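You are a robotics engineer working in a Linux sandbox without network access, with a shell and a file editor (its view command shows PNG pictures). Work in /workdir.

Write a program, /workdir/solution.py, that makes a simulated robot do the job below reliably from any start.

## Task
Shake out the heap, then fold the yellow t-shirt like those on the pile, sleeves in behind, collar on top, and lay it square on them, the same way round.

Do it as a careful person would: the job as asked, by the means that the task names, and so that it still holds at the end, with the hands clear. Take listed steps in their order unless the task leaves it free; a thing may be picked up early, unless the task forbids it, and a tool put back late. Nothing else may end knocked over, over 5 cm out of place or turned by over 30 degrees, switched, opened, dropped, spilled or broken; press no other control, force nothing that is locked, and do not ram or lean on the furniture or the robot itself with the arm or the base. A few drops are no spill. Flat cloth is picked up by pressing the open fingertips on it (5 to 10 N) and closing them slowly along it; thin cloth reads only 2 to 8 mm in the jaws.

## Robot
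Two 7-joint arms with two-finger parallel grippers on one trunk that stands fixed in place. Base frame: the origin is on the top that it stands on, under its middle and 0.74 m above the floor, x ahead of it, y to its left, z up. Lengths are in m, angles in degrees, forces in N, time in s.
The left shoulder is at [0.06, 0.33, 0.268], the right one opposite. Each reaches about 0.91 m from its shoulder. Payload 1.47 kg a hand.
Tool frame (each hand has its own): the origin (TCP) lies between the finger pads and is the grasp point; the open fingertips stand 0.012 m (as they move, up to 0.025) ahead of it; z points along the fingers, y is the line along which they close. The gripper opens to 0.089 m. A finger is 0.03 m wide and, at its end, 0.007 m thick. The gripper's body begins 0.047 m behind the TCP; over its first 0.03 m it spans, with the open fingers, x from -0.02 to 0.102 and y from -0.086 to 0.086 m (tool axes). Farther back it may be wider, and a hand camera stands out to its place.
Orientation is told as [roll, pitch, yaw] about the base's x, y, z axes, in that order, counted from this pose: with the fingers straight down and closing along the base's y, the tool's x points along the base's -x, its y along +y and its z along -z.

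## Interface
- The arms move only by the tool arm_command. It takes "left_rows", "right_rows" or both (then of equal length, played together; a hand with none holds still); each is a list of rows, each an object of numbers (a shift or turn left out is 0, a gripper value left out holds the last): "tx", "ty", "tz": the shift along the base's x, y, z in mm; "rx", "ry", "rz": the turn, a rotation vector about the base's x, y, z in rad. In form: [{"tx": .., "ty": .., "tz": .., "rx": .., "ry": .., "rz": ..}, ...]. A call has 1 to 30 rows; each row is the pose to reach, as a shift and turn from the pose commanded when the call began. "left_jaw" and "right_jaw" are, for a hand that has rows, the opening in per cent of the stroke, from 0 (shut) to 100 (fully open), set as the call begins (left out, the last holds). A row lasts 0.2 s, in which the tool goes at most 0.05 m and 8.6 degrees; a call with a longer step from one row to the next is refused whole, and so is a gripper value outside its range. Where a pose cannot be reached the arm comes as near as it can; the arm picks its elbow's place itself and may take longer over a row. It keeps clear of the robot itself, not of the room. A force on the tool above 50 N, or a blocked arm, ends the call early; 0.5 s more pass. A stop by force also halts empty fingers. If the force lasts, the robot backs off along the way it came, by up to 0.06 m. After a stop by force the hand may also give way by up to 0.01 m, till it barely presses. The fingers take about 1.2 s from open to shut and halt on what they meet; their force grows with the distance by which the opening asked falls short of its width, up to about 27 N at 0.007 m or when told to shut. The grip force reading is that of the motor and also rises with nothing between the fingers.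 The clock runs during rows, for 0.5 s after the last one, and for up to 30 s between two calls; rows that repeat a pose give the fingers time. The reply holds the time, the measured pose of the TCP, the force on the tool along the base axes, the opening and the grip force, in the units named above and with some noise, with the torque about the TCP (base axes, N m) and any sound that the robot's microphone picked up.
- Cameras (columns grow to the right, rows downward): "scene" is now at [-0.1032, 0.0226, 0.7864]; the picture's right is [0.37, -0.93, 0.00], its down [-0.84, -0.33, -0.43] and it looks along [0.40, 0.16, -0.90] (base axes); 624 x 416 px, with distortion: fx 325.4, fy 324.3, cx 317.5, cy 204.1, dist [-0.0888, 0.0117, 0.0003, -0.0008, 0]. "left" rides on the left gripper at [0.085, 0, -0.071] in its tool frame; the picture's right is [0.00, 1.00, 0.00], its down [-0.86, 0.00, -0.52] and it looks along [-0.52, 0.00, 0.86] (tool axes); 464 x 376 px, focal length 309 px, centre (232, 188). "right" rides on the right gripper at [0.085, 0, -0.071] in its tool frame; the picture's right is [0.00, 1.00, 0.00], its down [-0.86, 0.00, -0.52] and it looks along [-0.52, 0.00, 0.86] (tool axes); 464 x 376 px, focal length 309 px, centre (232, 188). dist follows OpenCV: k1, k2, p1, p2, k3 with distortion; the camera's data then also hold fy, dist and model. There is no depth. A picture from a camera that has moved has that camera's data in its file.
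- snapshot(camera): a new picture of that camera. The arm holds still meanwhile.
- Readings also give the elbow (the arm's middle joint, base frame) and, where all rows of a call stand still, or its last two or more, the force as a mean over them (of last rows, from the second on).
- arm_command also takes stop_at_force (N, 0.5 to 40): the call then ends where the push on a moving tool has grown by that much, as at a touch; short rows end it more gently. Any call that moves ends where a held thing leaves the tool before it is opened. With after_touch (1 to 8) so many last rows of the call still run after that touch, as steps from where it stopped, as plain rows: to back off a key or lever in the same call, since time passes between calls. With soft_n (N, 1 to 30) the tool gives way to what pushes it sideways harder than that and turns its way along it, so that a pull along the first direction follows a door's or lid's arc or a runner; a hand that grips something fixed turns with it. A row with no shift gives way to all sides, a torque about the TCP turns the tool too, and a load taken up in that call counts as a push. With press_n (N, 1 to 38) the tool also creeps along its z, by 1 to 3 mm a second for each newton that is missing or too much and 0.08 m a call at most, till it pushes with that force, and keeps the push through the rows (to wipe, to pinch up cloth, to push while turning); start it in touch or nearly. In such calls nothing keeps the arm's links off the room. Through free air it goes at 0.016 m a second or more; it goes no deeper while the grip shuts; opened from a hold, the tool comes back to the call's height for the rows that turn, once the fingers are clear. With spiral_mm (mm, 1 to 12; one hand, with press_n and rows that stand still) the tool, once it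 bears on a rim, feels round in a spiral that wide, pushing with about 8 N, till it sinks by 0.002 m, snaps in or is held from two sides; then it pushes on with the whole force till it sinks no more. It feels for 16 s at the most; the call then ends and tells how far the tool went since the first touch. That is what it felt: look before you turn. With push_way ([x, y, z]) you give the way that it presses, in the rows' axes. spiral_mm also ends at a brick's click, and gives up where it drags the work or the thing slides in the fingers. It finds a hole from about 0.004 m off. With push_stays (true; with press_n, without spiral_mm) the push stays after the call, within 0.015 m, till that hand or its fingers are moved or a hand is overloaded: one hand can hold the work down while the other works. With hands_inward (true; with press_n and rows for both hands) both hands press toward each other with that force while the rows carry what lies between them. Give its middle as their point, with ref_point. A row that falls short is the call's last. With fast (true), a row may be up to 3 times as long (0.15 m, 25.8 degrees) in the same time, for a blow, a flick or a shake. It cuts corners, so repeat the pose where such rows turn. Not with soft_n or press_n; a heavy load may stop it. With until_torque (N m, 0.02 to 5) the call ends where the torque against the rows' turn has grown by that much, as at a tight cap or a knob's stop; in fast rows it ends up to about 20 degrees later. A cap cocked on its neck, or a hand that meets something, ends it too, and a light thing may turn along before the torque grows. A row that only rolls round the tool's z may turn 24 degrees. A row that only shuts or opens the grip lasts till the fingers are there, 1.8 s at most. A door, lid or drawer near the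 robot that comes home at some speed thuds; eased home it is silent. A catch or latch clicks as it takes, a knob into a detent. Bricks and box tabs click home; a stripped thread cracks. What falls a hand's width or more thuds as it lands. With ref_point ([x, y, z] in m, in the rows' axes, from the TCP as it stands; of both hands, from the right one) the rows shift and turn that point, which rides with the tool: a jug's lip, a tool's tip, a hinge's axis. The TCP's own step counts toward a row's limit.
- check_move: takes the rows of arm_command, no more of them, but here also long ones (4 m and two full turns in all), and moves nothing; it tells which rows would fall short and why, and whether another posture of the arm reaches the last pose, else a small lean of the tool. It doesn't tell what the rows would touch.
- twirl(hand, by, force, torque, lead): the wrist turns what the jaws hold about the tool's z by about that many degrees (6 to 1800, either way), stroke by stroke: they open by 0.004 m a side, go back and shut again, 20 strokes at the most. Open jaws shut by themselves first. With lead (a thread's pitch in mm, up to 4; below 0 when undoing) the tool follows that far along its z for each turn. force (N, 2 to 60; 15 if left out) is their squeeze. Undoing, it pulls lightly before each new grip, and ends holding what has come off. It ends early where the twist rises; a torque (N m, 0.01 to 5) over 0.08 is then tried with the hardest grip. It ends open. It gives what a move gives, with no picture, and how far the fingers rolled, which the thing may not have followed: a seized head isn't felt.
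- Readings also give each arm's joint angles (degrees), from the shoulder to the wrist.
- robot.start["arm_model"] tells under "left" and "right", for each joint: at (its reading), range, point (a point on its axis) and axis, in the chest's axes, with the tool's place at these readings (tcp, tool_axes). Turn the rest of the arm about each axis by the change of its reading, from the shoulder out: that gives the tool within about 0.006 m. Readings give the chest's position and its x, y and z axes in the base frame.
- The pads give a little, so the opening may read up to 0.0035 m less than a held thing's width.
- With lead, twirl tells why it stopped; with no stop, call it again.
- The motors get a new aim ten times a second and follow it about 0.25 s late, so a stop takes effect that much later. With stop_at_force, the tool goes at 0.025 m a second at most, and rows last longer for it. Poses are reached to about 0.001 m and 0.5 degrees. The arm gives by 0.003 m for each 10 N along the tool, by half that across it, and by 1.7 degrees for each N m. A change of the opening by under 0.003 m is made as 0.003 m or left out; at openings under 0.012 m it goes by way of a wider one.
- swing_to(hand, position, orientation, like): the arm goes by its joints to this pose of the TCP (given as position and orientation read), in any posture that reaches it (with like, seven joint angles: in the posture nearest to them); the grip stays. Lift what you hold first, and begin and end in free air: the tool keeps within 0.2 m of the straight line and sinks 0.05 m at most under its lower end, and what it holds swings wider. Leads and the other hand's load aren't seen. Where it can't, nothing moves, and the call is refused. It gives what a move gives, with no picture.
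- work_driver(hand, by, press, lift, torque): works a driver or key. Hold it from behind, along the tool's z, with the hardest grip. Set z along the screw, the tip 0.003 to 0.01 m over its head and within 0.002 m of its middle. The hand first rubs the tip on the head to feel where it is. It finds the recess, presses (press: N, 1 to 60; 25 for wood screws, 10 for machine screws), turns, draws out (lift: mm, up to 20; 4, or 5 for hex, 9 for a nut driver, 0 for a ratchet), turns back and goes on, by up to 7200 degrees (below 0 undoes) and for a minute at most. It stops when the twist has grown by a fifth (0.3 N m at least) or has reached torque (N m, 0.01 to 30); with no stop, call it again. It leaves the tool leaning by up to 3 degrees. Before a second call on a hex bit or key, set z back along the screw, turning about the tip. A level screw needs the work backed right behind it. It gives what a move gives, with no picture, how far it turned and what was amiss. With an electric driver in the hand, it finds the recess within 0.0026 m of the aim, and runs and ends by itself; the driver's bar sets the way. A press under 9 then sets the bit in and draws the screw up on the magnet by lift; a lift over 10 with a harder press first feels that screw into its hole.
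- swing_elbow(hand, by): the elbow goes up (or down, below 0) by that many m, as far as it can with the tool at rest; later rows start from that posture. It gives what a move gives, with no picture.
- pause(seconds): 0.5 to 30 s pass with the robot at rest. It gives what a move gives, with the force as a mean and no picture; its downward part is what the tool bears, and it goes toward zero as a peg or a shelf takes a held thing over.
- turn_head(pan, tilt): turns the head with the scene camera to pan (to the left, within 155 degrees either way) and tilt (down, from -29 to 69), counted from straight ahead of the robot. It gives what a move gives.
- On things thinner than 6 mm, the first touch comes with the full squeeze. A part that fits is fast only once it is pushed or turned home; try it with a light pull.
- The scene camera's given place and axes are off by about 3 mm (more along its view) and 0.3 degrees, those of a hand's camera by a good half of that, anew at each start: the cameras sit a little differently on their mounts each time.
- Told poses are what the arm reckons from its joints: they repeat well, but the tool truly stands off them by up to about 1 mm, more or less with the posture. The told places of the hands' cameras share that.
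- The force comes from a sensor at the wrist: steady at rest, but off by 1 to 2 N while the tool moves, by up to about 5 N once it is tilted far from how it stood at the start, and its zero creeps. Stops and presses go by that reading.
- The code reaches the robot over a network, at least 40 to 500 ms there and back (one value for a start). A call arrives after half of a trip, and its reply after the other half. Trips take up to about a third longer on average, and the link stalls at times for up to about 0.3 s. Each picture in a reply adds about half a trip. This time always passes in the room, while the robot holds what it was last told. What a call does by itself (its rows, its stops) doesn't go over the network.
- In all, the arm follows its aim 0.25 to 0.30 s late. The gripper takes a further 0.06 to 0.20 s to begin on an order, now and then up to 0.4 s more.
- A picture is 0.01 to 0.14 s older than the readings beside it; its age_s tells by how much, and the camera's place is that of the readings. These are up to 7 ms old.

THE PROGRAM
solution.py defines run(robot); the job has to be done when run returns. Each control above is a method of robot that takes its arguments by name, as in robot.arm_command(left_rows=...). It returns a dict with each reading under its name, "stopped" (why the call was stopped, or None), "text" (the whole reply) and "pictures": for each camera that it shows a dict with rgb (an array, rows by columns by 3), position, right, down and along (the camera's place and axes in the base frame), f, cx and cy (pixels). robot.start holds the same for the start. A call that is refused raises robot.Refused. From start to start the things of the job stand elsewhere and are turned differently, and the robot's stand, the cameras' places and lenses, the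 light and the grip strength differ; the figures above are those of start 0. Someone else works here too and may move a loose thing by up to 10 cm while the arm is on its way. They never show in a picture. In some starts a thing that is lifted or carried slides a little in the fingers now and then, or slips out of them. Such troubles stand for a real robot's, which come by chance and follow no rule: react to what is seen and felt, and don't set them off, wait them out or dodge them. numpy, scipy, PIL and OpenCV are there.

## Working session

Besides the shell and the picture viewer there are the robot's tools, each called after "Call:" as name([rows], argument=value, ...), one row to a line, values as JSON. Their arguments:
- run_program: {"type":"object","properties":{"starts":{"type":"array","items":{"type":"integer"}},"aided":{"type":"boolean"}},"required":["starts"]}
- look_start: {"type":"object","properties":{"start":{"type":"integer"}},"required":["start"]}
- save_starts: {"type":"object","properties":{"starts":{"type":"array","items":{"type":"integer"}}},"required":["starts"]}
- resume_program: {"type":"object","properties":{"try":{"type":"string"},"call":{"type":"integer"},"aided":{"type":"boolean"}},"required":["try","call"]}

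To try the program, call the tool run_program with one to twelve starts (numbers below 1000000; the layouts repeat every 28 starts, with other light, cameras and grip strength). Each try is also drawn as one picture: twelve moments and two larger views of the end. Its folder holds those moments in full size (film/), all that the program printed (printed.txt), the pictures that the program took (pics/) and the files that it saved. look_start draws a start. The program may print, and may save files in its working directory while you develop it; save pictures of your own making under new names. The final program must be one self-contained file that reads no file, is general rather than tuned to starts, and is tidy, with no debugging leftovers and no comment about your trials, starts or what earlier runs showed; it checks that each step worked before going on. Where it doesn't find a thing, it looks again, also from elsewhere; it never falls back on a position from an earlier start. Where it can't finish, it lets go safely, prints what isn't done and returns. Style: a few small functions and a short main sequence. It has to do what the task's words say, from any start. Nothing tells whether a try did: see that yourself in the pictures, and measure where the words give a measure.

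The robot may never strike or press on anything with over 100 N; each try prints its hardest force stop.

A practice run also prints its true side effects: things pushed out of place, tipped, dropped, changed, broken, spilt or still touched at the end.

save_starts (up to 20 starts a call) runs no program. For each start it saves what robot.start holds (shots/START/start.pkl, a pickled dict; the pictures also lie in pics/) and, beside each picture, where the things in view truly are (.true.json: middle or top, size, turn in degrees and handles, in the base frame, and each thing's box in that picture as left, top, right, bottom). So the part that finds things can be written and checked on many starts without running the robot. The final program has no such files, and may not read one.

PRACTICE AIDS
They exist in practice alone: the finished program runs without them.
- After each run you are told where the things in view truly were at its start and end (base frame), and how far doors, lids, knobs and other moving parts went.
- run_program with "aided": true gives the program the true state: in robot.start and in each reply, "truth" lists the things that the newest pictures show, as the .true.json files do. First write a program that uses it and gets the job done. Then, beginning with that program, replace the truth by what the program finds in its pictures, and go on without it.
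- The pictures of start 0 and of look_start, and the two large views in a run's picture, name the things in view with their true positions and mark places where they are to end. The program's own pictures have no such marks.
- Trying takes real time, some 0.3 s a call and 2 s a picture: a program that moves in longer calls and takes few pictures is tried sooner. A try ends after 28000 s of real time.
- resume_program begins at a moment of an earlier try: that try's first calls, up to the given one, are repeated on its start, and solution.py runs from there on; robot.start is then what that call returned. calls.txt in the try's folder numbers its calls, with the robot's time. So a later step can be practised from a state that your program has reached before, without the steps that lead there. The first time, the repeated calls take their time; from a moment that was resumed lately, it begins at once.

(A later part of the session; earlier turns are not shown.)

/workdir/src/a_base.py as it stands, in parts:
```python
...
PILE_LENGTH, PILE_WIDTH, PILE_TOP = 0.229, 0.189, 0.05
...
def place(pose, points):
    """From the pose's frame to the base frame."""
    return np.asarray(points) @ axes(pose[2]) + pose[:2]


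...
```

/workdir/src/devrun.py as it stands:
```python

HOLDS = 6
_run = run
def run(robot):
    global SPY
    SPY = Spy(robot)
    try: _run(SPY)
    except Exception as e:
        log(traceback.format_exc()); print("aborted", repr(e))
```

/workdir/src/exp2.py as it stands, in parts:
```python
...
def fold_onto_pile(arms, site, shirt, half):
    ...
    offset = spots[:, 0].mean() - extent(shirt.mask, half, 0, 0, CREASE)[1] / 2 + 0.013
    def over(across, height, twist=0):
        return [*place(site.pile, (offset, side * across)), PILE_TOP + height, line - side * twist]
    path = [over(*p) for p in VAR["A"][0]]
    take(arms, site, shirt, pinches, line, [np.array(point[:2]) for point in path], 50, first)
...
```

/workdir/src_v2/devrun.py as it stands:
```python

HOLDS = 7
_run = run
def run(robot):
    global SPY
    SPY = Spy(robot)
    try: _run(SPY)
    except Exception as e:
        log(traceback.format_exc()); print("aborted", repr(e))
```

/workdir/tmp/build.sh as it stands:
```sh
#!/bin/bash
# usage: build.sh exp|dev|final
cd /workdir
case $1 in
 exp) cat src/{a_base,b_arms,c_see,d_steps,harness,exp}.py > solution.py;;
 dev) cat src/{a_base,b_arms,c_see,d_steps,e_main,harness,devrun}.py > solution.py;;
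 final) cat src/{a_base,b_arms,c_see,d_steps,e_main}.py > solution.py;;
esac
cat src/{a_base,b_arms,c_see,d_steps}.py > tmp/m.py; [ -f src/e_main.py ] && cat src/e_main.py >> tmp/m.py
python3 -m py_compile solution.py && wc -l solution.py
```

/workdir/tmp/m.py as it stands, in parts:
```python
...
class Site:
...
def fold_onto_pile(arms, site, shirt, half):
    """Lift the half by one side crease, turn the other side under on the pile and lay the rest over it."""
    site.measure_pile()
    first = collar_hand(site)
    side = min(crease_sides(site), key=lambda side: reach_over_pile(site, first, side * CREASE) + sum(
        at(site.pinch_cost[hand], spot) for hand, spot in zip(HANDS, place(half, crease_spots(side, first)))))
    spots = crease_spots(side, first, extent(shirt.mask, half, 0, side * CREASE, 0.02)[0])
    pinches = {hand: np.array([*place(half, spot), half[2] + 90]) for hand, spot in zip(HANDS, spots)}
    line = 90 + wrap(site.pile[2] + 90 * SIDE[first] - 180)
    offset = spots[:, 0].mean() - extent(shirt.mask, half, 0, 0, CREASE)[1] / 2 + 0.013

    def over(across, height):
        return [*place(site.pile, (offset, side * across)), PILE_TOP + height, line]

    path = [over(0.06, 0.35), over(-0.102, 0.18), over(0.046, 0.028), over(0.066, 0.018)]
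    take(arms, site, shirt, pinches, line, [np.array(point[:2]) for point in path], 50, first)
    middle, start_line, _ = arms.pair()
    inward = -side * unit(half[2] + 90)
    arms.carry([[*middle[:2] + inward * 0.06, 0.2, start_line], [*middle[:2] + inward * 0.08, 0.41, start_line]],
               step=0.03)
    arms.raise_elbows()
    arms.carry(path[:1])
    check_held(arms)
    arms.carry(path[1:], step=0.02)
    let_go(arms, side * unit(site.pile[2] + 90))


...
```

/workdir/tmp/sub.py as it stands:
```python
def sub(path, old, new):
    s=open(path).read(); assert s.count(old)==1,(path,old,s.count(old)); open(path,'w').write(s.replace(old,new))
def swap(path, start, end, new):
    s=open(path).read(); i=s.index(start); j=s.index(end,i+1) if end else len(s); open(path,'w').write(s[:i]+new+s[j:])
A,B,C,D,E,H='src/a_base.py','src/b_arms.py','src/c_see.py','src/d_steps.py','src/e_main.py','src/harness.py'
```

View /workdir/tmp/a.png

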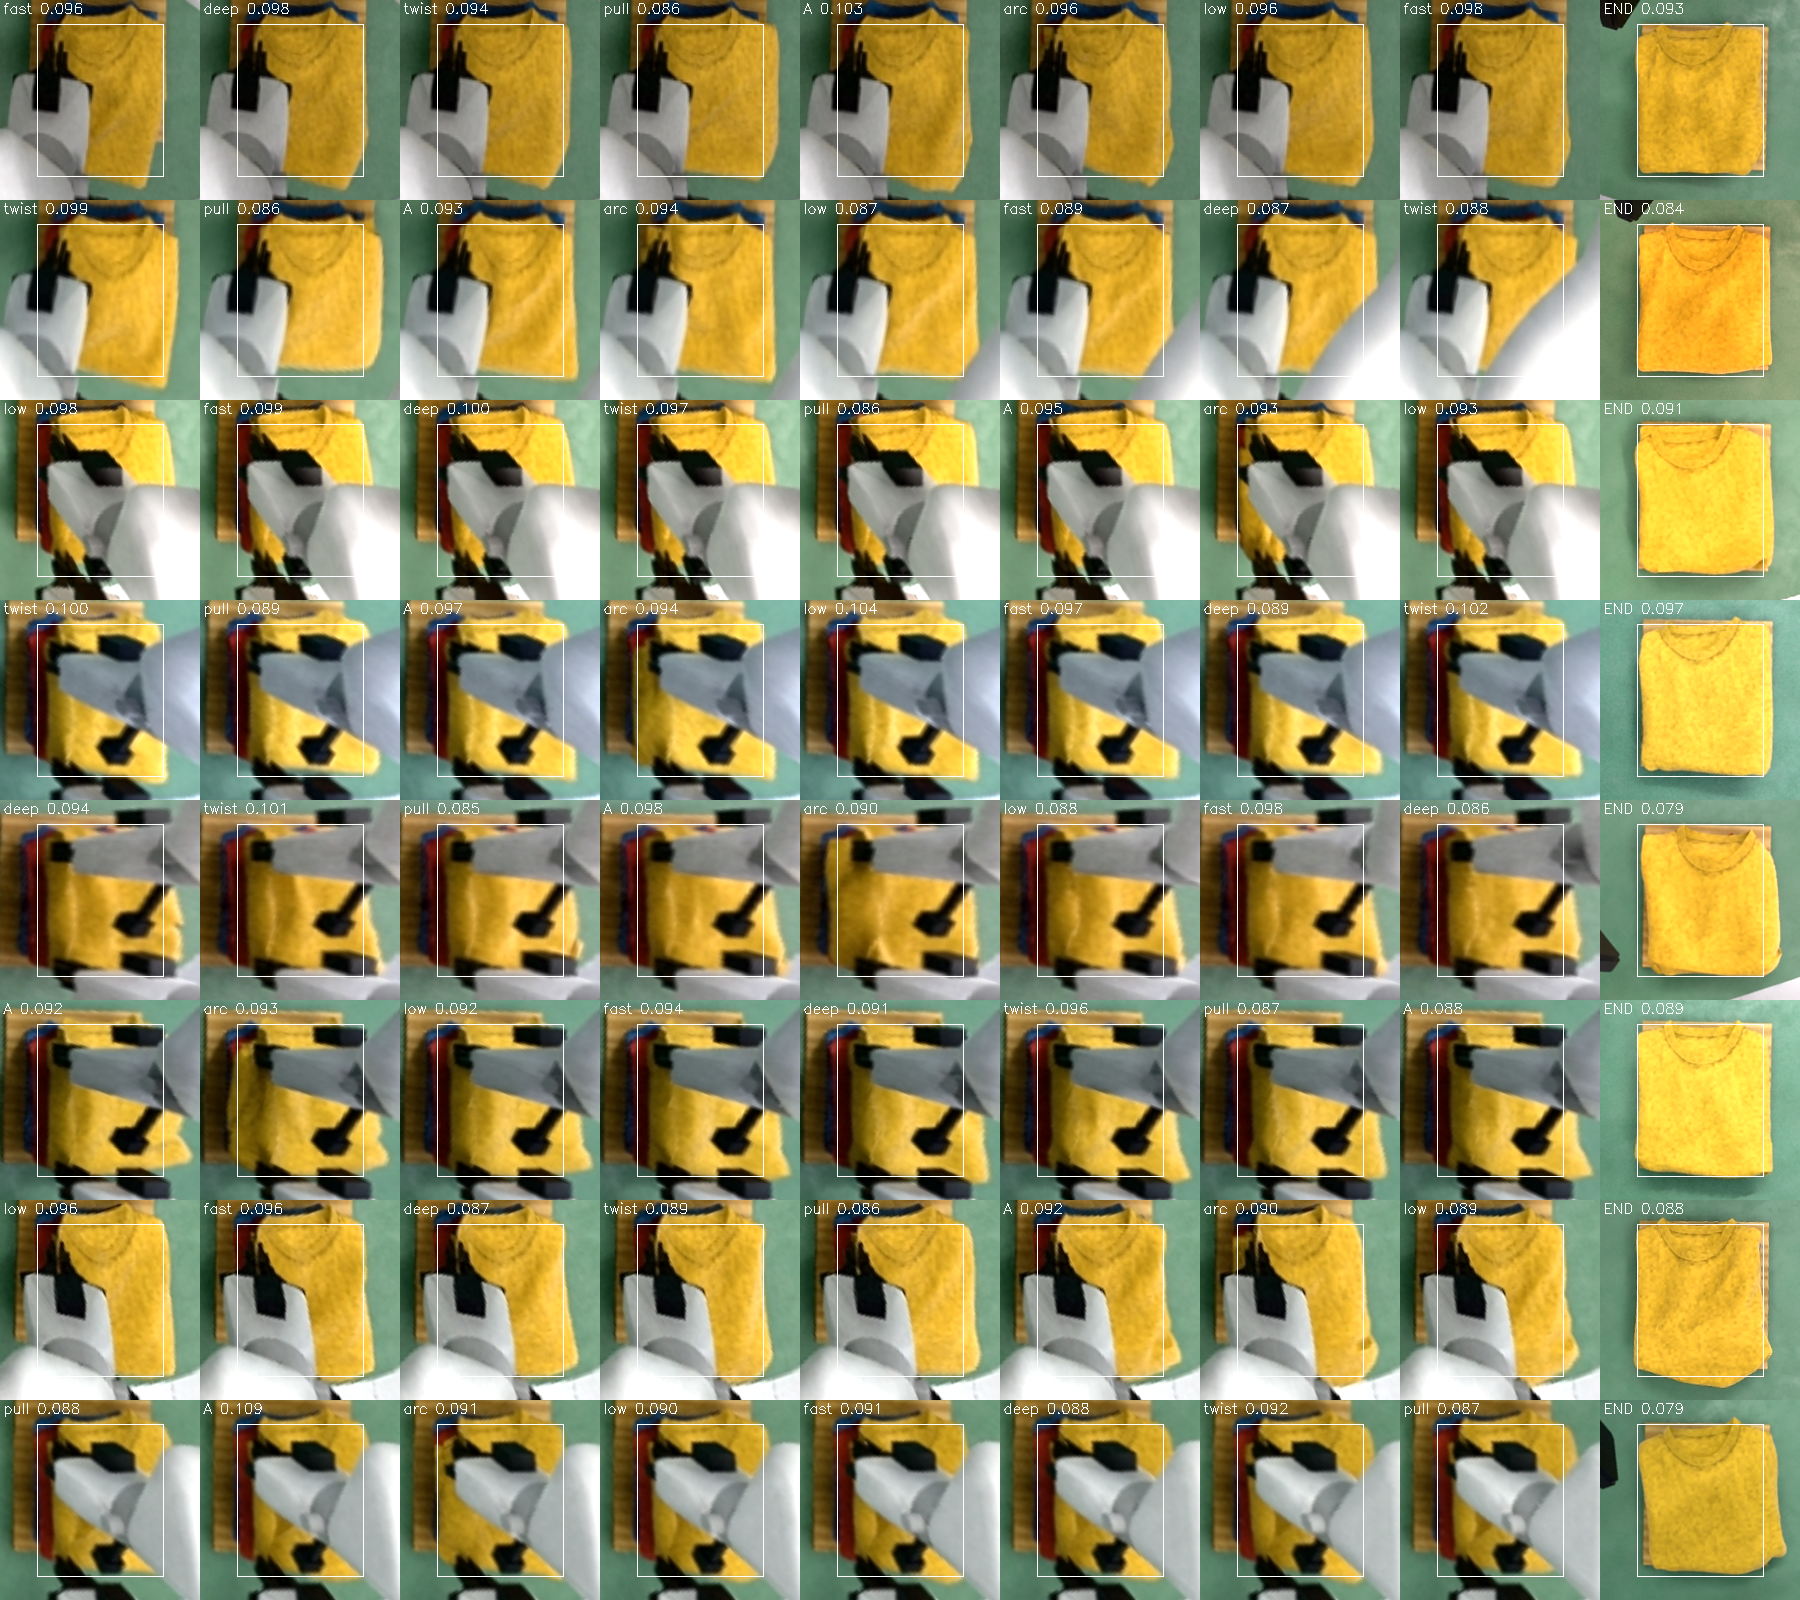

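```bash
cd /workdir && python3 tmp/t_corner.py '023_*' && python3 tmp/packets.py '023_*'; grep -h "is_neat" runs/023_*/log.txt | wc -l; python3 - <<'E'
import pickle
L=pickle.load(open('/workdir/runs/023_start201/looks.pkl','rb'))
for t in L[-1]['truth']: print(t)
E
```

```text
023_start199 side 1.0 far len 0.254 near 0.080 far edge [-0.089 -0.095 -0.09  -0.092] near edge [0.092 0.092 0.092 0.096] ends [-0.107  0.112] [-0.109  0.113]
023_start201 side 1.0 far len 0.250 near 0.081 far edge [-0.106 -0.103 -0.102 -0.102] near edge [0.094 0.091 0.09  0.091] ends [-0.104  0.112] [-0.108  0.11 ]
023_start205 side 1.0 far len 0.261 near 0.078 far edge [-0.105 -0.108 -0.105 -0.102] near edge [0.09  0.09  0.091 0.097] ends [-0.106  0.113] [-0.108  0.116]
023_start208 side 1.0 far len 0.260 near 0.066 far edge [-0.104 -0.106 -0.104 -0.104] near edge [0.086 0.084 0.087 0.09 ] ends [-0.102  0.116] [-0.11   0.119]
023_start214 side 1.0 far len 0.241 near 0.094 far edge [-0.118 -0.117 -0.114 -0.105] near edge [0.078 0.078 0.082 0.088] ends [-0.11   0.108] [-0.111  0.1  ]
023_start217 side 1.0 far len 0.260 near 0.075 far edge [-0.105 -0.103 -0.103 -0.102] near edge [0.095 0.092 0.091 0.093] ends [-0.105  0.117] [-0.114  0.116]
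023_start219 side 1.0 far len 0.253 near 0.080 far edge [-0.101 -0.097 -0.09  -0.089] near edge [0.097 0.096 0.093 0.094] ends [-0.119  0.12 ] [-0.128  0.118]
023_start223 side 1.0 far len 0.250 near 0.074 far edge [-0.109 -0.12  -0.112 -0.113] near edge [0.075 0.078 0.085 0.091] ends [-0.103  0.108] [-0.108  0.119]
8
{'name': 'yellow t-shirt', 'centre': [0.487, 0.336, 0.061], 'corners': [[0.436, 0.203, 0.063], [0.619, 0.295, 0.064], [0.528, 0.462, 0.07], [0.358, 0.379, 0.072]], 'top_z': 0.084, 'own_corners': [[0.402, 0.298, 0.052], [0.39, 0.33, 0.051], [0.491, 0.31, 0.051], [0.436, 0.354, 0.06]], 'lies_open': 0.29, 'neck': [0.384, 0.288, 0.054]}
{'name': 'folded red t-shirt', 'centre': [0.483, 0.33, 0.039], 'size': [0.189, 0.229, 0.021], 'yaw': 116.0, 'tilt': 0, 'foot_top_z': [0.029, 0.05]}
{'name': 'folded blue t-shirt', 'centre': [0.47, 0.336, 0.018], 'size': [0.189, 0.229, 0.021], 'yaw': 114.0, 'tilt': 0, 'foot_top_z': [0.006, 0.03]}
{'name': 'bamboo board', 'centre': [0.475, 0.331, 0.004], 'size': [0.22, 0.25, 0.008], 'yaw': 115.0, 'tilt': 0, 'foot_top_z': [0.0, 0.008]}
```

View /workdir/tmp/a.png

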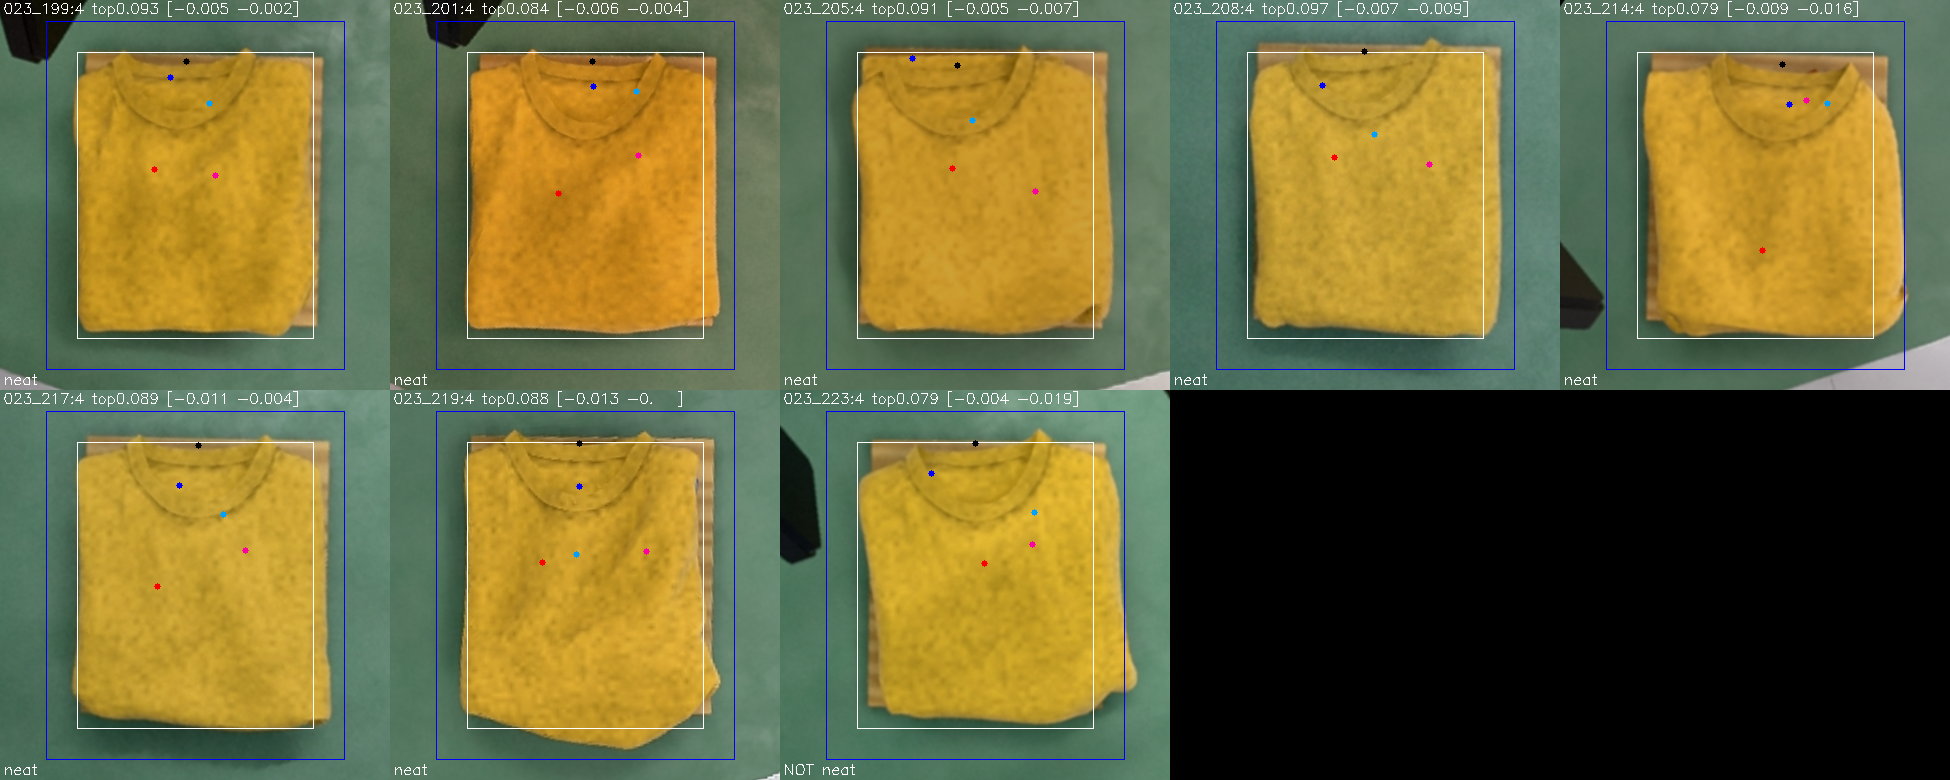

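```bash
cd /workdir && cat > /tmp/e.py <<'E'
exec(open('tmp/sub.py').read())
sub(D,"""    def over(across, height):
        return [*place(site.pile, (offset, side * across)), PILE_TOP + height, line]
""","""    def over(across, height, twist=0):
        return [*place(site.pile, (offset, side * across)), PILE_TOP + height, line - side * twist]
""")
sub(D,"path = [over(0.06, 0.35), over(-0.102, 0.18), over(0.046, 0.028), over(0.066, 0.018)]","path = [over(0.072, 0.35, 8), over(-0.08, 0.18, 8), over(0.05, 0.028), over(0.07, 0.018)]")
E
python3 /tmp/e.py && sed -i 's/^HOLDS = .*/HOLDS = 8/' src/devrun.py && bash tmp/build.sh dev
```

```text
991 solution.py
```

Call:
run_program(starts=[224,225,230,234,235,237,239,243,246,248,249,250])

```text
start 224: the program ran to its end; ended at 438 s after 197 calls; force stops 0; side effects: none; picture: runs/024_start224/film.png
truly, at the start (base frame, m): yellow t-shirt middle [0.213, 0.093, 0.028], its own corners (two of the hem, then the upper outer ends) [[0.227, 0.029, 0.002], [0.291, 0.095, 0.002], [0.3, 0.135, 0.001], [0.162, 0.015, 0.001]], the middle of its top edge [0.184, 0.19, 0.002], 20% lying open; folded red t-shirt middle [0.451, 0.178, 0.039], turned 49.0 degrees; folded blue t-shirt middle [0.446, 0.191, 0.018], turned 46.0 degrees; bamboo board middle [0.449, 0.185, 0.004], turned 48.0 degrees
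truly, at the end (base frame, m): yellow t-shirt middle [0.447, 0.173, 0.026], its own corners (two of the hem, then the upper outer ends) [[0.438, 0.38, 0.002], [0.637, 0.3, 0.014], [0.574, 0.003, -0.052], [0.25, 0.235, 0.001]], the middle of its top edge [0.361, 0.027, 0.002], 75% lying open
Not done: the shirt does not lie neatly folded on the pile.

start 225: the program ran to its end; ended at 244 s after 108 calls; force stops 0; side effects: none; picture: runs/024_start225/film.png
truly, at the start (base frame, m): yellow t-shirt middle [0.229, 0.05, 0.028], its own corners (two of the hem, then the upper outer ends) [[0.268, -0.002, 0.002], [0.298, 0.085, 0.002], [0.29, 0.125, 0.001], [0.214, -0.042, 0.001]], the middle of its top edge [0.162, 0.127, 0.002], 21% lying open; folded red t-shirt middle [0.495, 0.1, 0.039], turned 44.0 degrees; folded blue t-shirt middle [0.495, 0.114, 0.018], turned 41.0 degrees; bamboo board middle [0.493, 0.107, 0.004], turned 42.0 degrees
truly, at the end (base frame, m): yellow t-shirt middle [0.494, 0.097, 0.064], its own corners (two of the hem, then the upper outer ends) [[0.433, 0.166, 0.053], [0.453, 0.179, 0.051], [0.481, 0.075, 0.05], [0.496, 0.156, 0.072]], the middle of its top edge [0.42, 0.182, 0.053], 27% lying open
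Done: the shirt lies folded on the pile.

start 230: the program ran to its end; ended at 217 s after 106 calls; force stops 0; side effects: none; picture: runs/024_start230/film.png
truly, at the start (base frame, m): yellow t-shirt middle [0.331, 0.049, 0.028], its own corners (two of the hem, then the upper outer ends) [[0.357, -0.011, 0.002], [0.407, 0.066, 0.002], [0.408, 0.107, 0.001], [0.296, -0.037, 0.001]], the middle of its top edge [0.284, 0.139, 0.002], 20% lying open; folded red t-shirt middle [0.569, 0.199, 0.039], turned 36.0 degrees; folded blue t-shirt middle [0.573, 0.216, 0.018], turned 34.0 degrees; bamboo board middle [0.568, 0.206, 0.004], turned 35.0 degrees
truly, at the end (base frame, m): yellow t-shirt middle [0.573, 0.191, 0.065], its own corners (two of the hem, then the upper outer ends) [[0.51, 0.249, 0.051], [0.537, 0.254, 0.063], [0.556, 0.2, 0.051], [0.578, 0.232, 0.071]], the middle of its top edge [0.501, 0.285, 0.051], 29% lying open
Done: the shirt lies folded on the pile.

start 234: the program ran to its end; ended at 455 s after 202 calls; force stops 0; side effects: none; picture: runs/024_start234/film.png
truly, at the start (base frame, m): yellow t-shirt middle [0.162, 0.069, 0.028], its own corners (two of the hem, then the upper outer ends) [[0.192, 0.011, 0.002], [0.236, 0.091, 0.002], [0.235, 0.132, 0.001], [0.132, -0.019, 0.001]], the middle of its top edge [0.109, 0.156, 0.002], 20% lying open; folded red t-shirt middle [0.487, 0.258, 0.039], turned 54.0 degrees; folded blue t-shirt middle [0.478, 0.268, 0.018], turned 51.0 degrees; bamboo board middle [0.484, 0.265, 0.004], turned 52.0 degrees
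truly, at the end (base frame, m): yellow t-shirt middle [0.491, 0.226, 0.031], its own corners (two of the hem, then the upper outer ends) [[0.441, 0.386, 0.01], [0.629, 0.359, 0.004], [0.617, 0.036, -0.013], [0.317, 0.277, 0.002]], the middle of its top edge [0.437, 0.085, 0.002], 68% lying open
Not done: the shirt does not lie neatly folded on the pile.

start 235: the program ran to its end; ended at 233 s after 107 calls; force stops 0; side effects: none; picture: runs/024_start235/film.png
truly, at the start (base frame, m): yellow t-shirt middle [0.187, 0.007, 0.028], its own corners (two of the hem, then the upper outer ends) [[0.193, -0.058, 0.002], [0.264, -0.001, 0.002], [0.279, 0.038, 0.001], [0.126, -0.064, 0.001]], the middle of its top edge [0.17, 0.108, 0.002], 21% lying open; folded red t-shirt middle [0.528, 0.171, 0.039], turned 43.0 degrees; folded blue t-shirt middle [0.528, 0.186, 0.018], turned 41.0 degrees; bamboo board middle [0.526, 0.179, 0.004], turned 42.0 degrees
truly, at the end (base frame, m): yellow t-shirt middle [0.528, 0.165, 0.063], its own corners (two of the hem, then the upper outer ends) [[0.459, 0.224, 0.051], [0.494, 0.253, 0.051], [0.513, 0.145, 0.05], [0.529, 0.212, 0.059]], the middle of its top edge [0.451, 0.251, 0.052], 28% lying open
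Done: the shirt lies folded on the pile.

start 237: the program ran to its end; ended at 250 s after 107 calls; force stops 0; side effects: none; picture: runs/024_start237/film.png
truly, at the start (base frame, m): yellow t-shirt middle [0.161, 0.086, 0.028], its own corners (two of the hem, then the upper outer ends) [[0.182, 0.024, 0.002], [0.238, 0.097, 0.002], [0.243, 0.138, 0.001], [0.118, 0.004, 0.001]], the middle of its top edge [0.122, 0.181, 0.002], 21% lying open; folded red t-shirt middle [0.477, 0.183, 0.039], turned 46.0 degrees; folded blue t-shirt middle [0.475, 0.196, 0.018], turned 44.0 degrees; bamboo board middle [0.475, 0.19, 0.004], turned 45.0 degrees
truly, at the end (base frame, m): yellow t-shirt middle [0.476, 0.174, 0.063], its own corners (two of the hem, then the upper outer ends) [[0.415, 0.224, 0.051], [0.435, 0.253, 0.051], [0.449, 0.173, 0.051], [0.469, 0.217, 0.065]], the middle of its top edge [0.391, 0.256, 0.05], 28% lying open
Done: the shirt lies folded on the pile.

start 239: the program ran to its end; ended at 256 s after 106 calls; force stops 0; side effects: none; picture: runs/024_start239/film.png
truly, at the start (base frame, m): yellow t-shirt middle [0.321, 0.035, 0.028], its own corners (two of the hem, then the upper outer ends) [[0.338, -0.029, 0.002], [0.398, 0.04, 0.002], [0.406, 0.08, 0.001], [0.273, -0.045, 0.001]], the middle of its top edge [0.288, 0.131, 0.002], 21% lying open; folded red t-shirt middle [0.567, 0.201, 0.039], turned 53.0 degrees; folded blue t-shirt middle [0.559, 0.211, 0.018], turned 50.0 degrees; bamboo board middle [0.564, 0.208, 0.004], turned 52.0 degrees
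truly, at the end (base frame, m): yellow t-shirt middle [0.57, 0.194, 0.064], its own corners (two of the hem, then the upper outer ends) [[0.492, 0.242, 0.051], [0.522, 0.265, 0.051], [0.552, 0.187, 0.05], [0.568, 0.244, 0.062]], the middle of its top edge [0.477, 0.261, 0.052], 28% lying open
Done: the shirt lies folded on the pile.

start 243: the program ran to its end; ended at 258 s after 107 calls; force stops 0; side effects: none; picture: runs/024_start243/film.png
truly, at the start (base frame, m): yellow t-shirt middle [0.131, 0.019, 0.028], its own corners (two of the hem, then the upper outer ends) [[0.184, -0.021, 0.002], [0.189, 0.071, 0.002], [0.17, 0.107, 0.001], [0.143, -0.074, 0.001]], the middle of its top edge [0.046, 0.074, 0.002], 21% lying open; folded red t-shirt middle [0.361, 0.139, 0.039], turned 37.0 degrees; folded blue t-shirt middle [0.365, 0.156, 0.018], turned 35.0 degrees; bamboo board middle [0.359, 0.146, 0.004], turned 36.0 degrees
truly, at the end (base frame, m): yellow t-shirt middle [0.371, 0.132, 0.062], its own corners (two of the hem, then the upper outer ends) [[0.326, 0.182, 0.051], [0.354, 0.228, 0.054], [0.318, 0.148, 0.064], [0.39, 0.173, 0.05]], the middle of its top edge [0.291, 0.222, 0.052], 29% lying open
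Done: the shirt lies folded on the pile.

start 246: the program ran to its end; ended at 260 s after 107 calls; force stops 0; side effects: none; picture: runs/024_start246/film.png
truly, at the start (base frame, m): yellow t-shirt middle [0.255, -0.014, 0.028], its own corners (two of the hem, then the upper outer ends) [[0.292, -0.068, 0.002], [0.325, 0.017, 0.002], [0.319, 0.058, 0.001], [0.237, -0.106, 0.001]], the middle of its top edge [0.19, 0.065, 0.002], 21% lying open; folded red t-shirt middle [0.464, 0.116, 0.039], turned 23.0 degrees; folded blue t-shirt middle [0.465, 0.125, 0.018], turned 20.0 degrees; bamboo board middle [0.464, 0.124, 0.004], turned 22.0 degrees
truly, at the end (base frame, m): yellow t-shirt middle [0.478, 0.116, 0.066], its own corners (two of the hem, then the upper outer ends) [[0.44, 0.185, 0.051], [0.451, 0.186, 0.055], [0.431, 0.139, 0.068], [0.486, 0.128, 0.051]], the middle of its top edge [0.44, 0.223, 0.051], 28% lying open
Not done: the shirt does not lie neatly folded on the pile.

start 248: the program ran to its end; ended at 238 s after 107 calls; force stops 0; side effects: none; picture: runs/024_start248/film.png
truly, at the start (base frame, m): yellow t-shirt middle [0.315, 0.013, 0.028], its own corners (two of the hem, then the upper outer ends) [[0.354, -0.039, 0.002], [0.385, 0.048, 0.002], [0.377, 0.088, 0.001], [0.3, -0.079, 0.001]], the middle of its top edge [0.248, 0.09, 0.002], 21% lying open; folded red t-shirt middle [0.453, 0.214, 0.039], turned 45.0 degrees; folded blue t-shirt middle [0.452, 0.228, 0.018], turned 42.0 degrees; bamboo board middle [0.451, 0.221, 0.004], turned 43.0 degrees
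truly, at the end (base frame, m): yellow t-shirt middle [0.447, 0.208, 0.065], its own corners (two of the hem, then the upper outer ends) [[0.369, 0.26, 0.053], [0.411, 0.292, 0.051], [0.428, 0.202, 0.051], [0.438, 0.249, 0.06]], the middle of its top edge [0.377, 0.29, 0.052], 28% lying open
Not done: the shirt does not lie neatly folded on the pile.

start 249: the program ran to its end; ended at 480 s after 203 calls; force stops 0; side effects: none; picture: runs/024_start249/film.png
truly, at the start (base frame, m): yellow t-shirt middle [0.187, 0.019, 0.028], its own corners (two of the hem, then the upper outer ends) [[0.23, -0.03, 0.002], [0.254, 0.058, 0.002], [0.243, 0.098, 0.001], [0.179, -0.074, 0.001]], the middle of its top edge [0.115, 0.092, 0.002], 20% lying open; folded red t-shirt middle [0.441, 0.168, 0.039], turned 71.0 degrees; folded blue t-shirt middle [0.436, 0.181, 0.018], turned 68.0 degrees; bamboo board middle [0.436, 0.174, 0.004], turned 70.0 degrees
truly, at the end (base frame, m): yellow t-shirt middle [0.446, 0.158, 0.063], its own corners (two of the hem, then the upper outer ends) [[0.348, 0.15, 0.054], [0.391, 0.186, 0.057], [0.409, 0.168, 0.051], [0.44, 0.197, 0.065]], the middle of its top edge [0.33, 0.181, 0.051], 30% lying open
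Done: the shirt lies folded on the pile.

start 250: the program ran to its end; ended at 232 s after 107 calls; force stops 0; side effects: none; picture: runs/024_start250/film.png
truly, at the start (base frame, m): yellow t-shirt middle [0.214, -0.011, 0.028], its own corners (two of the hem, then the upper outer ends) [[0.243, -0.069, 0.002], [0.288, 0.011, 0.002], [0.288, 0.051, 0.003], [0.183, -0.099, 0.001]], the middle of its top edge [0.161, 0.077, 0.002], 21% lying open; folded red t-shirt middle [0.355, 0.147, 0.039], turned 51.0 degrees; folded blue t-shirt middle [0.347, 0.159, 0.018], turned 49.0 degrees; bamboo board middle [0.352, 0.154, 0.004], turned 50.0 degrees
truly, at the end (base frame, m): yellow t-shirt middle [0.372, 0.152, 0.062], its own corners (two of the hem, then the upper outer ends) [[0.298, 0.18, 0.051], [0.348, 0.226, 0.061], [0.337, 0.143, 0.063], [0.354, 0.181, 0.051]], the middle of its top edge [0.282, 0.231, 0.051], 30% lying open
Not done: the shirt does not lie neatly folded on the pile.
```

```bash
cd /workdir && cat tmp/looks.py; python3 tmp/t_corner.py '024_*'
```

```text
"""looks.py RUNDIR... : ortho views of every look, with mask, truth and pinches -> tmp/a.png"""
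import sys,pickle; sys.path.insert(0,'/workdir/tmp')
from m import *
def unpack(b): return np.unpackbits(b)[:GRID.shape[0]*GRID.shape[1]].reshape(GRID.shape[:2])>0
def from_above_pts(picture,heights,points):
    rays = np.dstack([points, np.broadcast_to(heights, points.shape[:2])]) - picture["position"]
    ahead = np.maximum(rays @ picture["along"], 1e-3)
    x, y = rays @ picture["right"] / ahead, rays @ picture["down"] / ahead
    k1, k2, p1, p2, k3 = picture.get("dist", np.zeros(5)); r = np.minimum(x * x + y * y, 3); radial = 1 + k1 * r + k2 * r ** 2 + k3 * r ** 3
    column = picture["cx"] + picture["f"] * (x * radial + 2 * p1 * x * y + p2 * (r + 2 * x * x))
    row = picture["cy"] + picture.get("fy", picture["f"]) * (y * radial + p1 * (r + 2 * y * y) + 2 * p2 * x * y)
    return cv2.remap(picture["rgb"].astype(np.float32), column.astype(np.float32), row.astype(np.float32), cv2.INTER_LINEAR)
def tile(L,name,half=0.3,px=0.0022,centre=None,contour=True):
    sh=unpack(L['shirt']); c=centre_of(sh) if centre is None else centre
    n=int(2*half/px); a=(np.arange(n)-n/2)*px
    pts=np.stack(np.meshgrid(c[0]-a,c[1]-a,indexing='ij'),-1)
    on=(np.abs(local(L['pile'],pts))-(PILE_LENGTH/2,PILE_WIDTH/2)).clip(0); h=PILE_TOP*np.clip(1-length(on)/0.04,0,1)+0.005
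    im=np.ascontiguousarray(from_above_pts(L['picture'],h,pts).clip(0,255).astype(np.uint8)[...,::-1])
    P=lambda p:tuple(np.rint(((c-np.asarray(p)[:2])/px+n/2)[::-1]).astype(int).tolist())
    if contour:
        m=at(sh,pts).astype(np.uint8); cv2.drawContours(im,cv2.findContours(m,cv2.RETR_EXTERNAL,cv2.CHAIN_APPROX_NONE)[0],-1,(255,255,255),1)
    txt=name
    for t in L['truth'] or []:
        if t['name']=='yellow t-shirt':
            for i,p in enumerate(t['own_corners']): cv2.circle(im,P(p),3,[(255,0,0),(255,160,0),(0,0,255),(160,0,255)][i],-1)
            cv2.circle(im,P(t['neck']),3,(0,0,0),-1); txt+=' o%.2f'%t['lies_open']
    txt+=' a%.2f'%(area_of(sh)/AREA)
    for h,p in (L['pinches'] or {}).items(): cv2.line(im,P(p[:2]-unit(p[2])*0.022),P(p[:2]+unit(p[2])*0.022),(255,255,0) if h=='left' else (255,0,255),2)
    cv2.putText(im,txt,(3,12),0,0.42,(255,255,255),1)
    return im
if __name__=='__main__':
    rows=[]
    for d in sys.argv[1:]:
        try: Ls=pickle.load(open(d+'/looks.pkl','rb'))
        except Exception: continue
        rows.append([tile(L,d.split('/')[-1][-11:]+':%d'%i) for i,L in enumerate(Ls)])
    w=min(max(map(len,rows)),7); out=[]
    for r in rows:
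        for i in range(0,len(r),w):
            part=r[i:i+w]; out.append(np.hstack(part+[r[0]*0]*(w-len(part))))
    cv2.imwrite('/workdir/tmp/a.png',np.vstack(out))
024_start225 side 1.0 far len 0.248 near 0.081 far edge [-0.077 -0.087 -0.094 -0.086] near edge [0.089 0.088 0.09  0.092] ends [-0.101  0.122] [-0.104  0.114]
024_start230 side 1.0 far len 0.251 near 0.077 far edge [-0.091 -0.084 -0.083 -0.084] near edge [0.092 0.092 0.096 0.096] ends [-0.103  0.118] [-0.116  0.119]
024_start235 side 1.0 far len 0.253 near 0.083 far edge [-0.095 -0.087 -0.093 -0.095] near edge [0.098 0.099 0.099 0.099] ends [-0.101  0.12 ] [-0.094  0.116]
024_start237 side 1.0 far len 0.251 near 0.072 far edge [-0.067 -0.081 -0.085 -0.087] near edge [0.097 0.096 0.098 0.098] ends [-0.102  0.121] [-0.107  0.115]
024_start239 side 1.0 far len 0.250 near 0.081 far edge [-0.082 -0.081 -0.09  -0.09 ] near edge [0.093 0.094 0.098 0.099] ends [-0.106  0.117] [-0.112  0.117]
024_start243 side -1.0 far len 0.260 near 0.075 far edge [-0.086 -0.089 -0.091 -0.095] near edge [0.101 0.099 0.099 0.097] ends [-0.104  0.12 ] [-0.118  0.114]
024_start246 side -1.0 far len 0.250 near 0.082 far edge [-0.063 -0.068 -0.07  -0.071] near edge [0.104 0.107 0.108 0.109] ends [-0.107  0.117] [-0.101  0.111]
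024_start248 side 1.0 far len 0.253 near 0.080 far edge [-0.062 -0.072 -0.091 -0.093] near edge [0.1   0.102 0.104 0.104] ends [-0.1    0.116] [-0.112  0.114]
024_start249 side 1.0 far len 0.252 near 0.075 far edge [-0.077 -0.086 -0.093 -0.095] near edge [0.101 0.103 0.103 0.102] ends [-0.104  0.115] [-0.117  0.115]
024_start250 side -1.0 far len 0.249 near 0.077 far edge [-0.076 -0.073 -0.081 -0.086] near edge [0.108 0.109 0.111 0.112] ends [-0.103  0.118] [-0.109  0.12 ]
```

View /workdir/tmp/a.png

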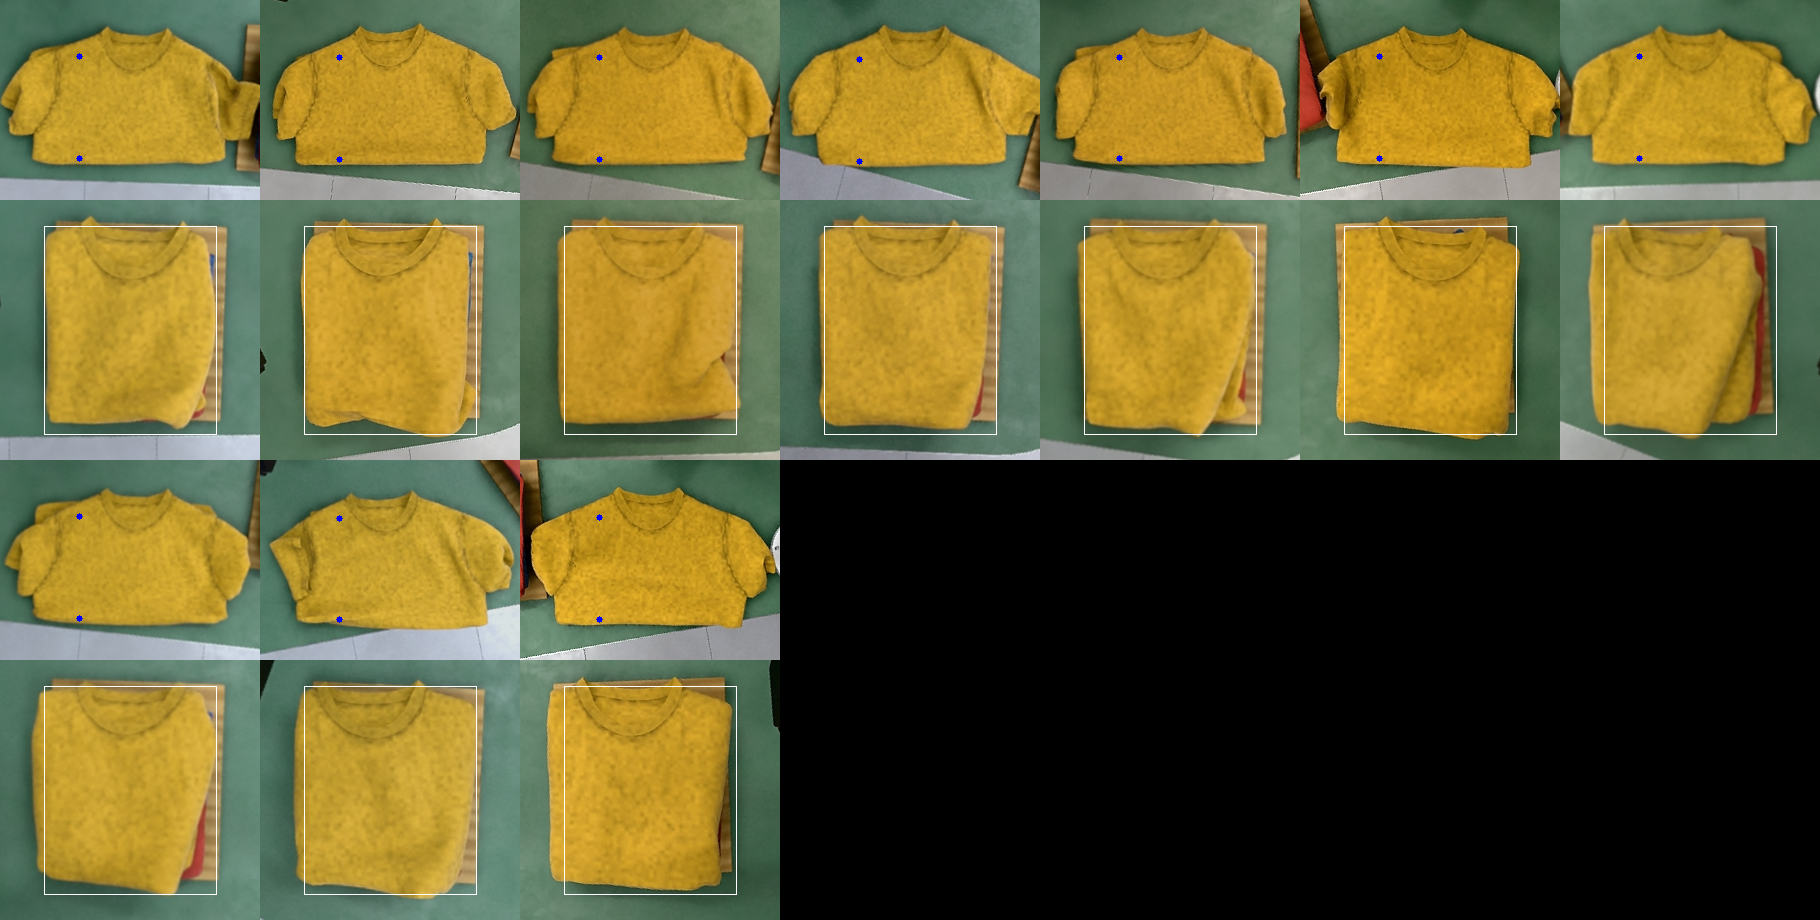

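```bash
cd /workdir && python3 tmp/looks.py runs/024_start224 runs/024_start234 runs/024_start249 && for s in 224 234; do grep -E "LOOK|plan_lay|find_flat|choose_corners|SETBACK|after pull" runs/024_start$s/log.txt | cut -c1-150 | head -18; done
```

```text
[11 20 r24] LOOK 0 area 0.20 pile [0.452, 0.175, 139.5]  []
[11 20 r24] find_flat -> [None, False]
[11 20 r26] choose_corners -> [{'left': [0.301, 0.088], 'right': [0.127, 0.052]}, False]
[22 41 r166] after pull_taut l [0.361, 0.091, 0.497, -20.195, 0.0, 0.0] gap=0.0017 F=[-0.8, -1.6, 0.0] q=[32, -6, 6, 74, 0, 112, 18] | r [0.296, -0.09
[23 44 r195] plan_lay -> [[0.61, 0.1, -20.0], 1]
[34 66 r298] LOOK 1 area 0.29 pile [0.452, 0.175, 139.5]  []
[34 66 r298] find_flat -> [None, False]
[34 66 r299] choose_corners -> [{'left': [0.59, 0.175], 'right': [0.336, 0.047]}, False]
[45 98 r523] after pull_taut l [0.404, 0.212, 0.496, 55.699, 0.0, 0.0] gap=0.0036 F=[-0.3, -1.5, -0.3] q=[2, -11, 14, 79, 3, 112, 72] | r [0.251, -0.2
[46 101 r545] plan_lay -> [[0.49, 0.14, -20.0], 1]
[57 123 r627] LOOK 2 area 0.60 pile [0.452, 0.175, 139.5]  []
[57 123 r627] find_flat -> [None, False]
[57 123 r629] choose_corners -> [{'left': [0.302, 0.357], 'right': [0.55, 0.327]}, np.False_]
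[69 148 r775] after pull_taut l [0.266, 0.163, 0.495, 18.2, 0.0, 0.0] gap=0.0026 F=[0.5, -1.2, -0.2] q=[0, -31, 20, 93, 11, 116, 40] | r [0.387, -0.16
[70 151 r800] plan_lay -> [[0.61, 0.13, -20.0], 1]
[81 174 r894] LOOK 3 area 0.64 pile [0.452, 0.175, 139.5]  []
[81 174 r895] find_flat -> [None, False]
[81 174 r897] choose_corners -> [{'left': [0.628, 0.237], 'right': [0.238, 0.197]}, np.False_]
[11 21 r25] LOOK 0 area 0.21 pile [0.492, 0.26, 145.5]  []
[11 21 r25] find_flat -> [None, False]
[11 21 r27] choose_corners -> [{'left': [0.239, 0.128], 'right': [0.161, -0.043]}, False]
[23 51 r231] after pull_taut l [0.398, 0.186, 0.498, -19.8, 0.0, 0.0] gap=0.0028 F=[-0.5, -1.1, -0.4] q=[-15, -11, 31, 76, 6, 113, -2] | r [0.26, -0.1
[24 53 r253] plan_lay -> [[0.43, -0.02, -20.0], 1]
[35 75 r325] LOOK 1 area 0.36 pile [0.492, 0.26, 145.5]  []
[35 75 r325] find_flat -> [None, False]
[35 75 r327] choose_corners -> [{'left': [0.294, -0.001], 'right': [0.293, -0.211]}, False]
[47 95 r421] after pull_taut l [0.324, 0.109, 0.493, -0.3, 0.0, 0.0] gap=0.0025 F=[-0.2, -0.9, -0.2] q=[45, -14, -4, 82, -1, 112, 41] | r [0.323, -0.1
[48 98 r441] plan_lay -> [[0.63, 0.15, -15.0], 1]
[59 121 r534] LOOK 2 area 0.64 pile [0.492, 0.26, 145.5]  []
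[59 121 r535] find_flat -> [None, False]
[59 121 r537] choose_corners -> [{'left': [0.305, 0.329], 'right': [0.346, 0.134]}, np.False_]
[71 148 r701] after pull_taut l [0.306, 0.105, 0.496, 11.8, 0.0, 0.0] gap=0.0025 F=[0.3, -1.0, -0.5] q=[-4, -20, 32, 83, 11, 114, 42] | r [0.351, -0.1
[72 151 r721] plan_lay -> [[0.63, 0.15, -15.0], 1]
[83 175 r817] LOOK 3 area 0.66 pile [0.492, 0.26, 145.5]  []
[83 175 r818] find_flat -> [None, False]
[83 175 r820] choose_corners -> [{'left': [0.319, 0.294], 'right': [0.335, 0.074]}, np.False_]
```

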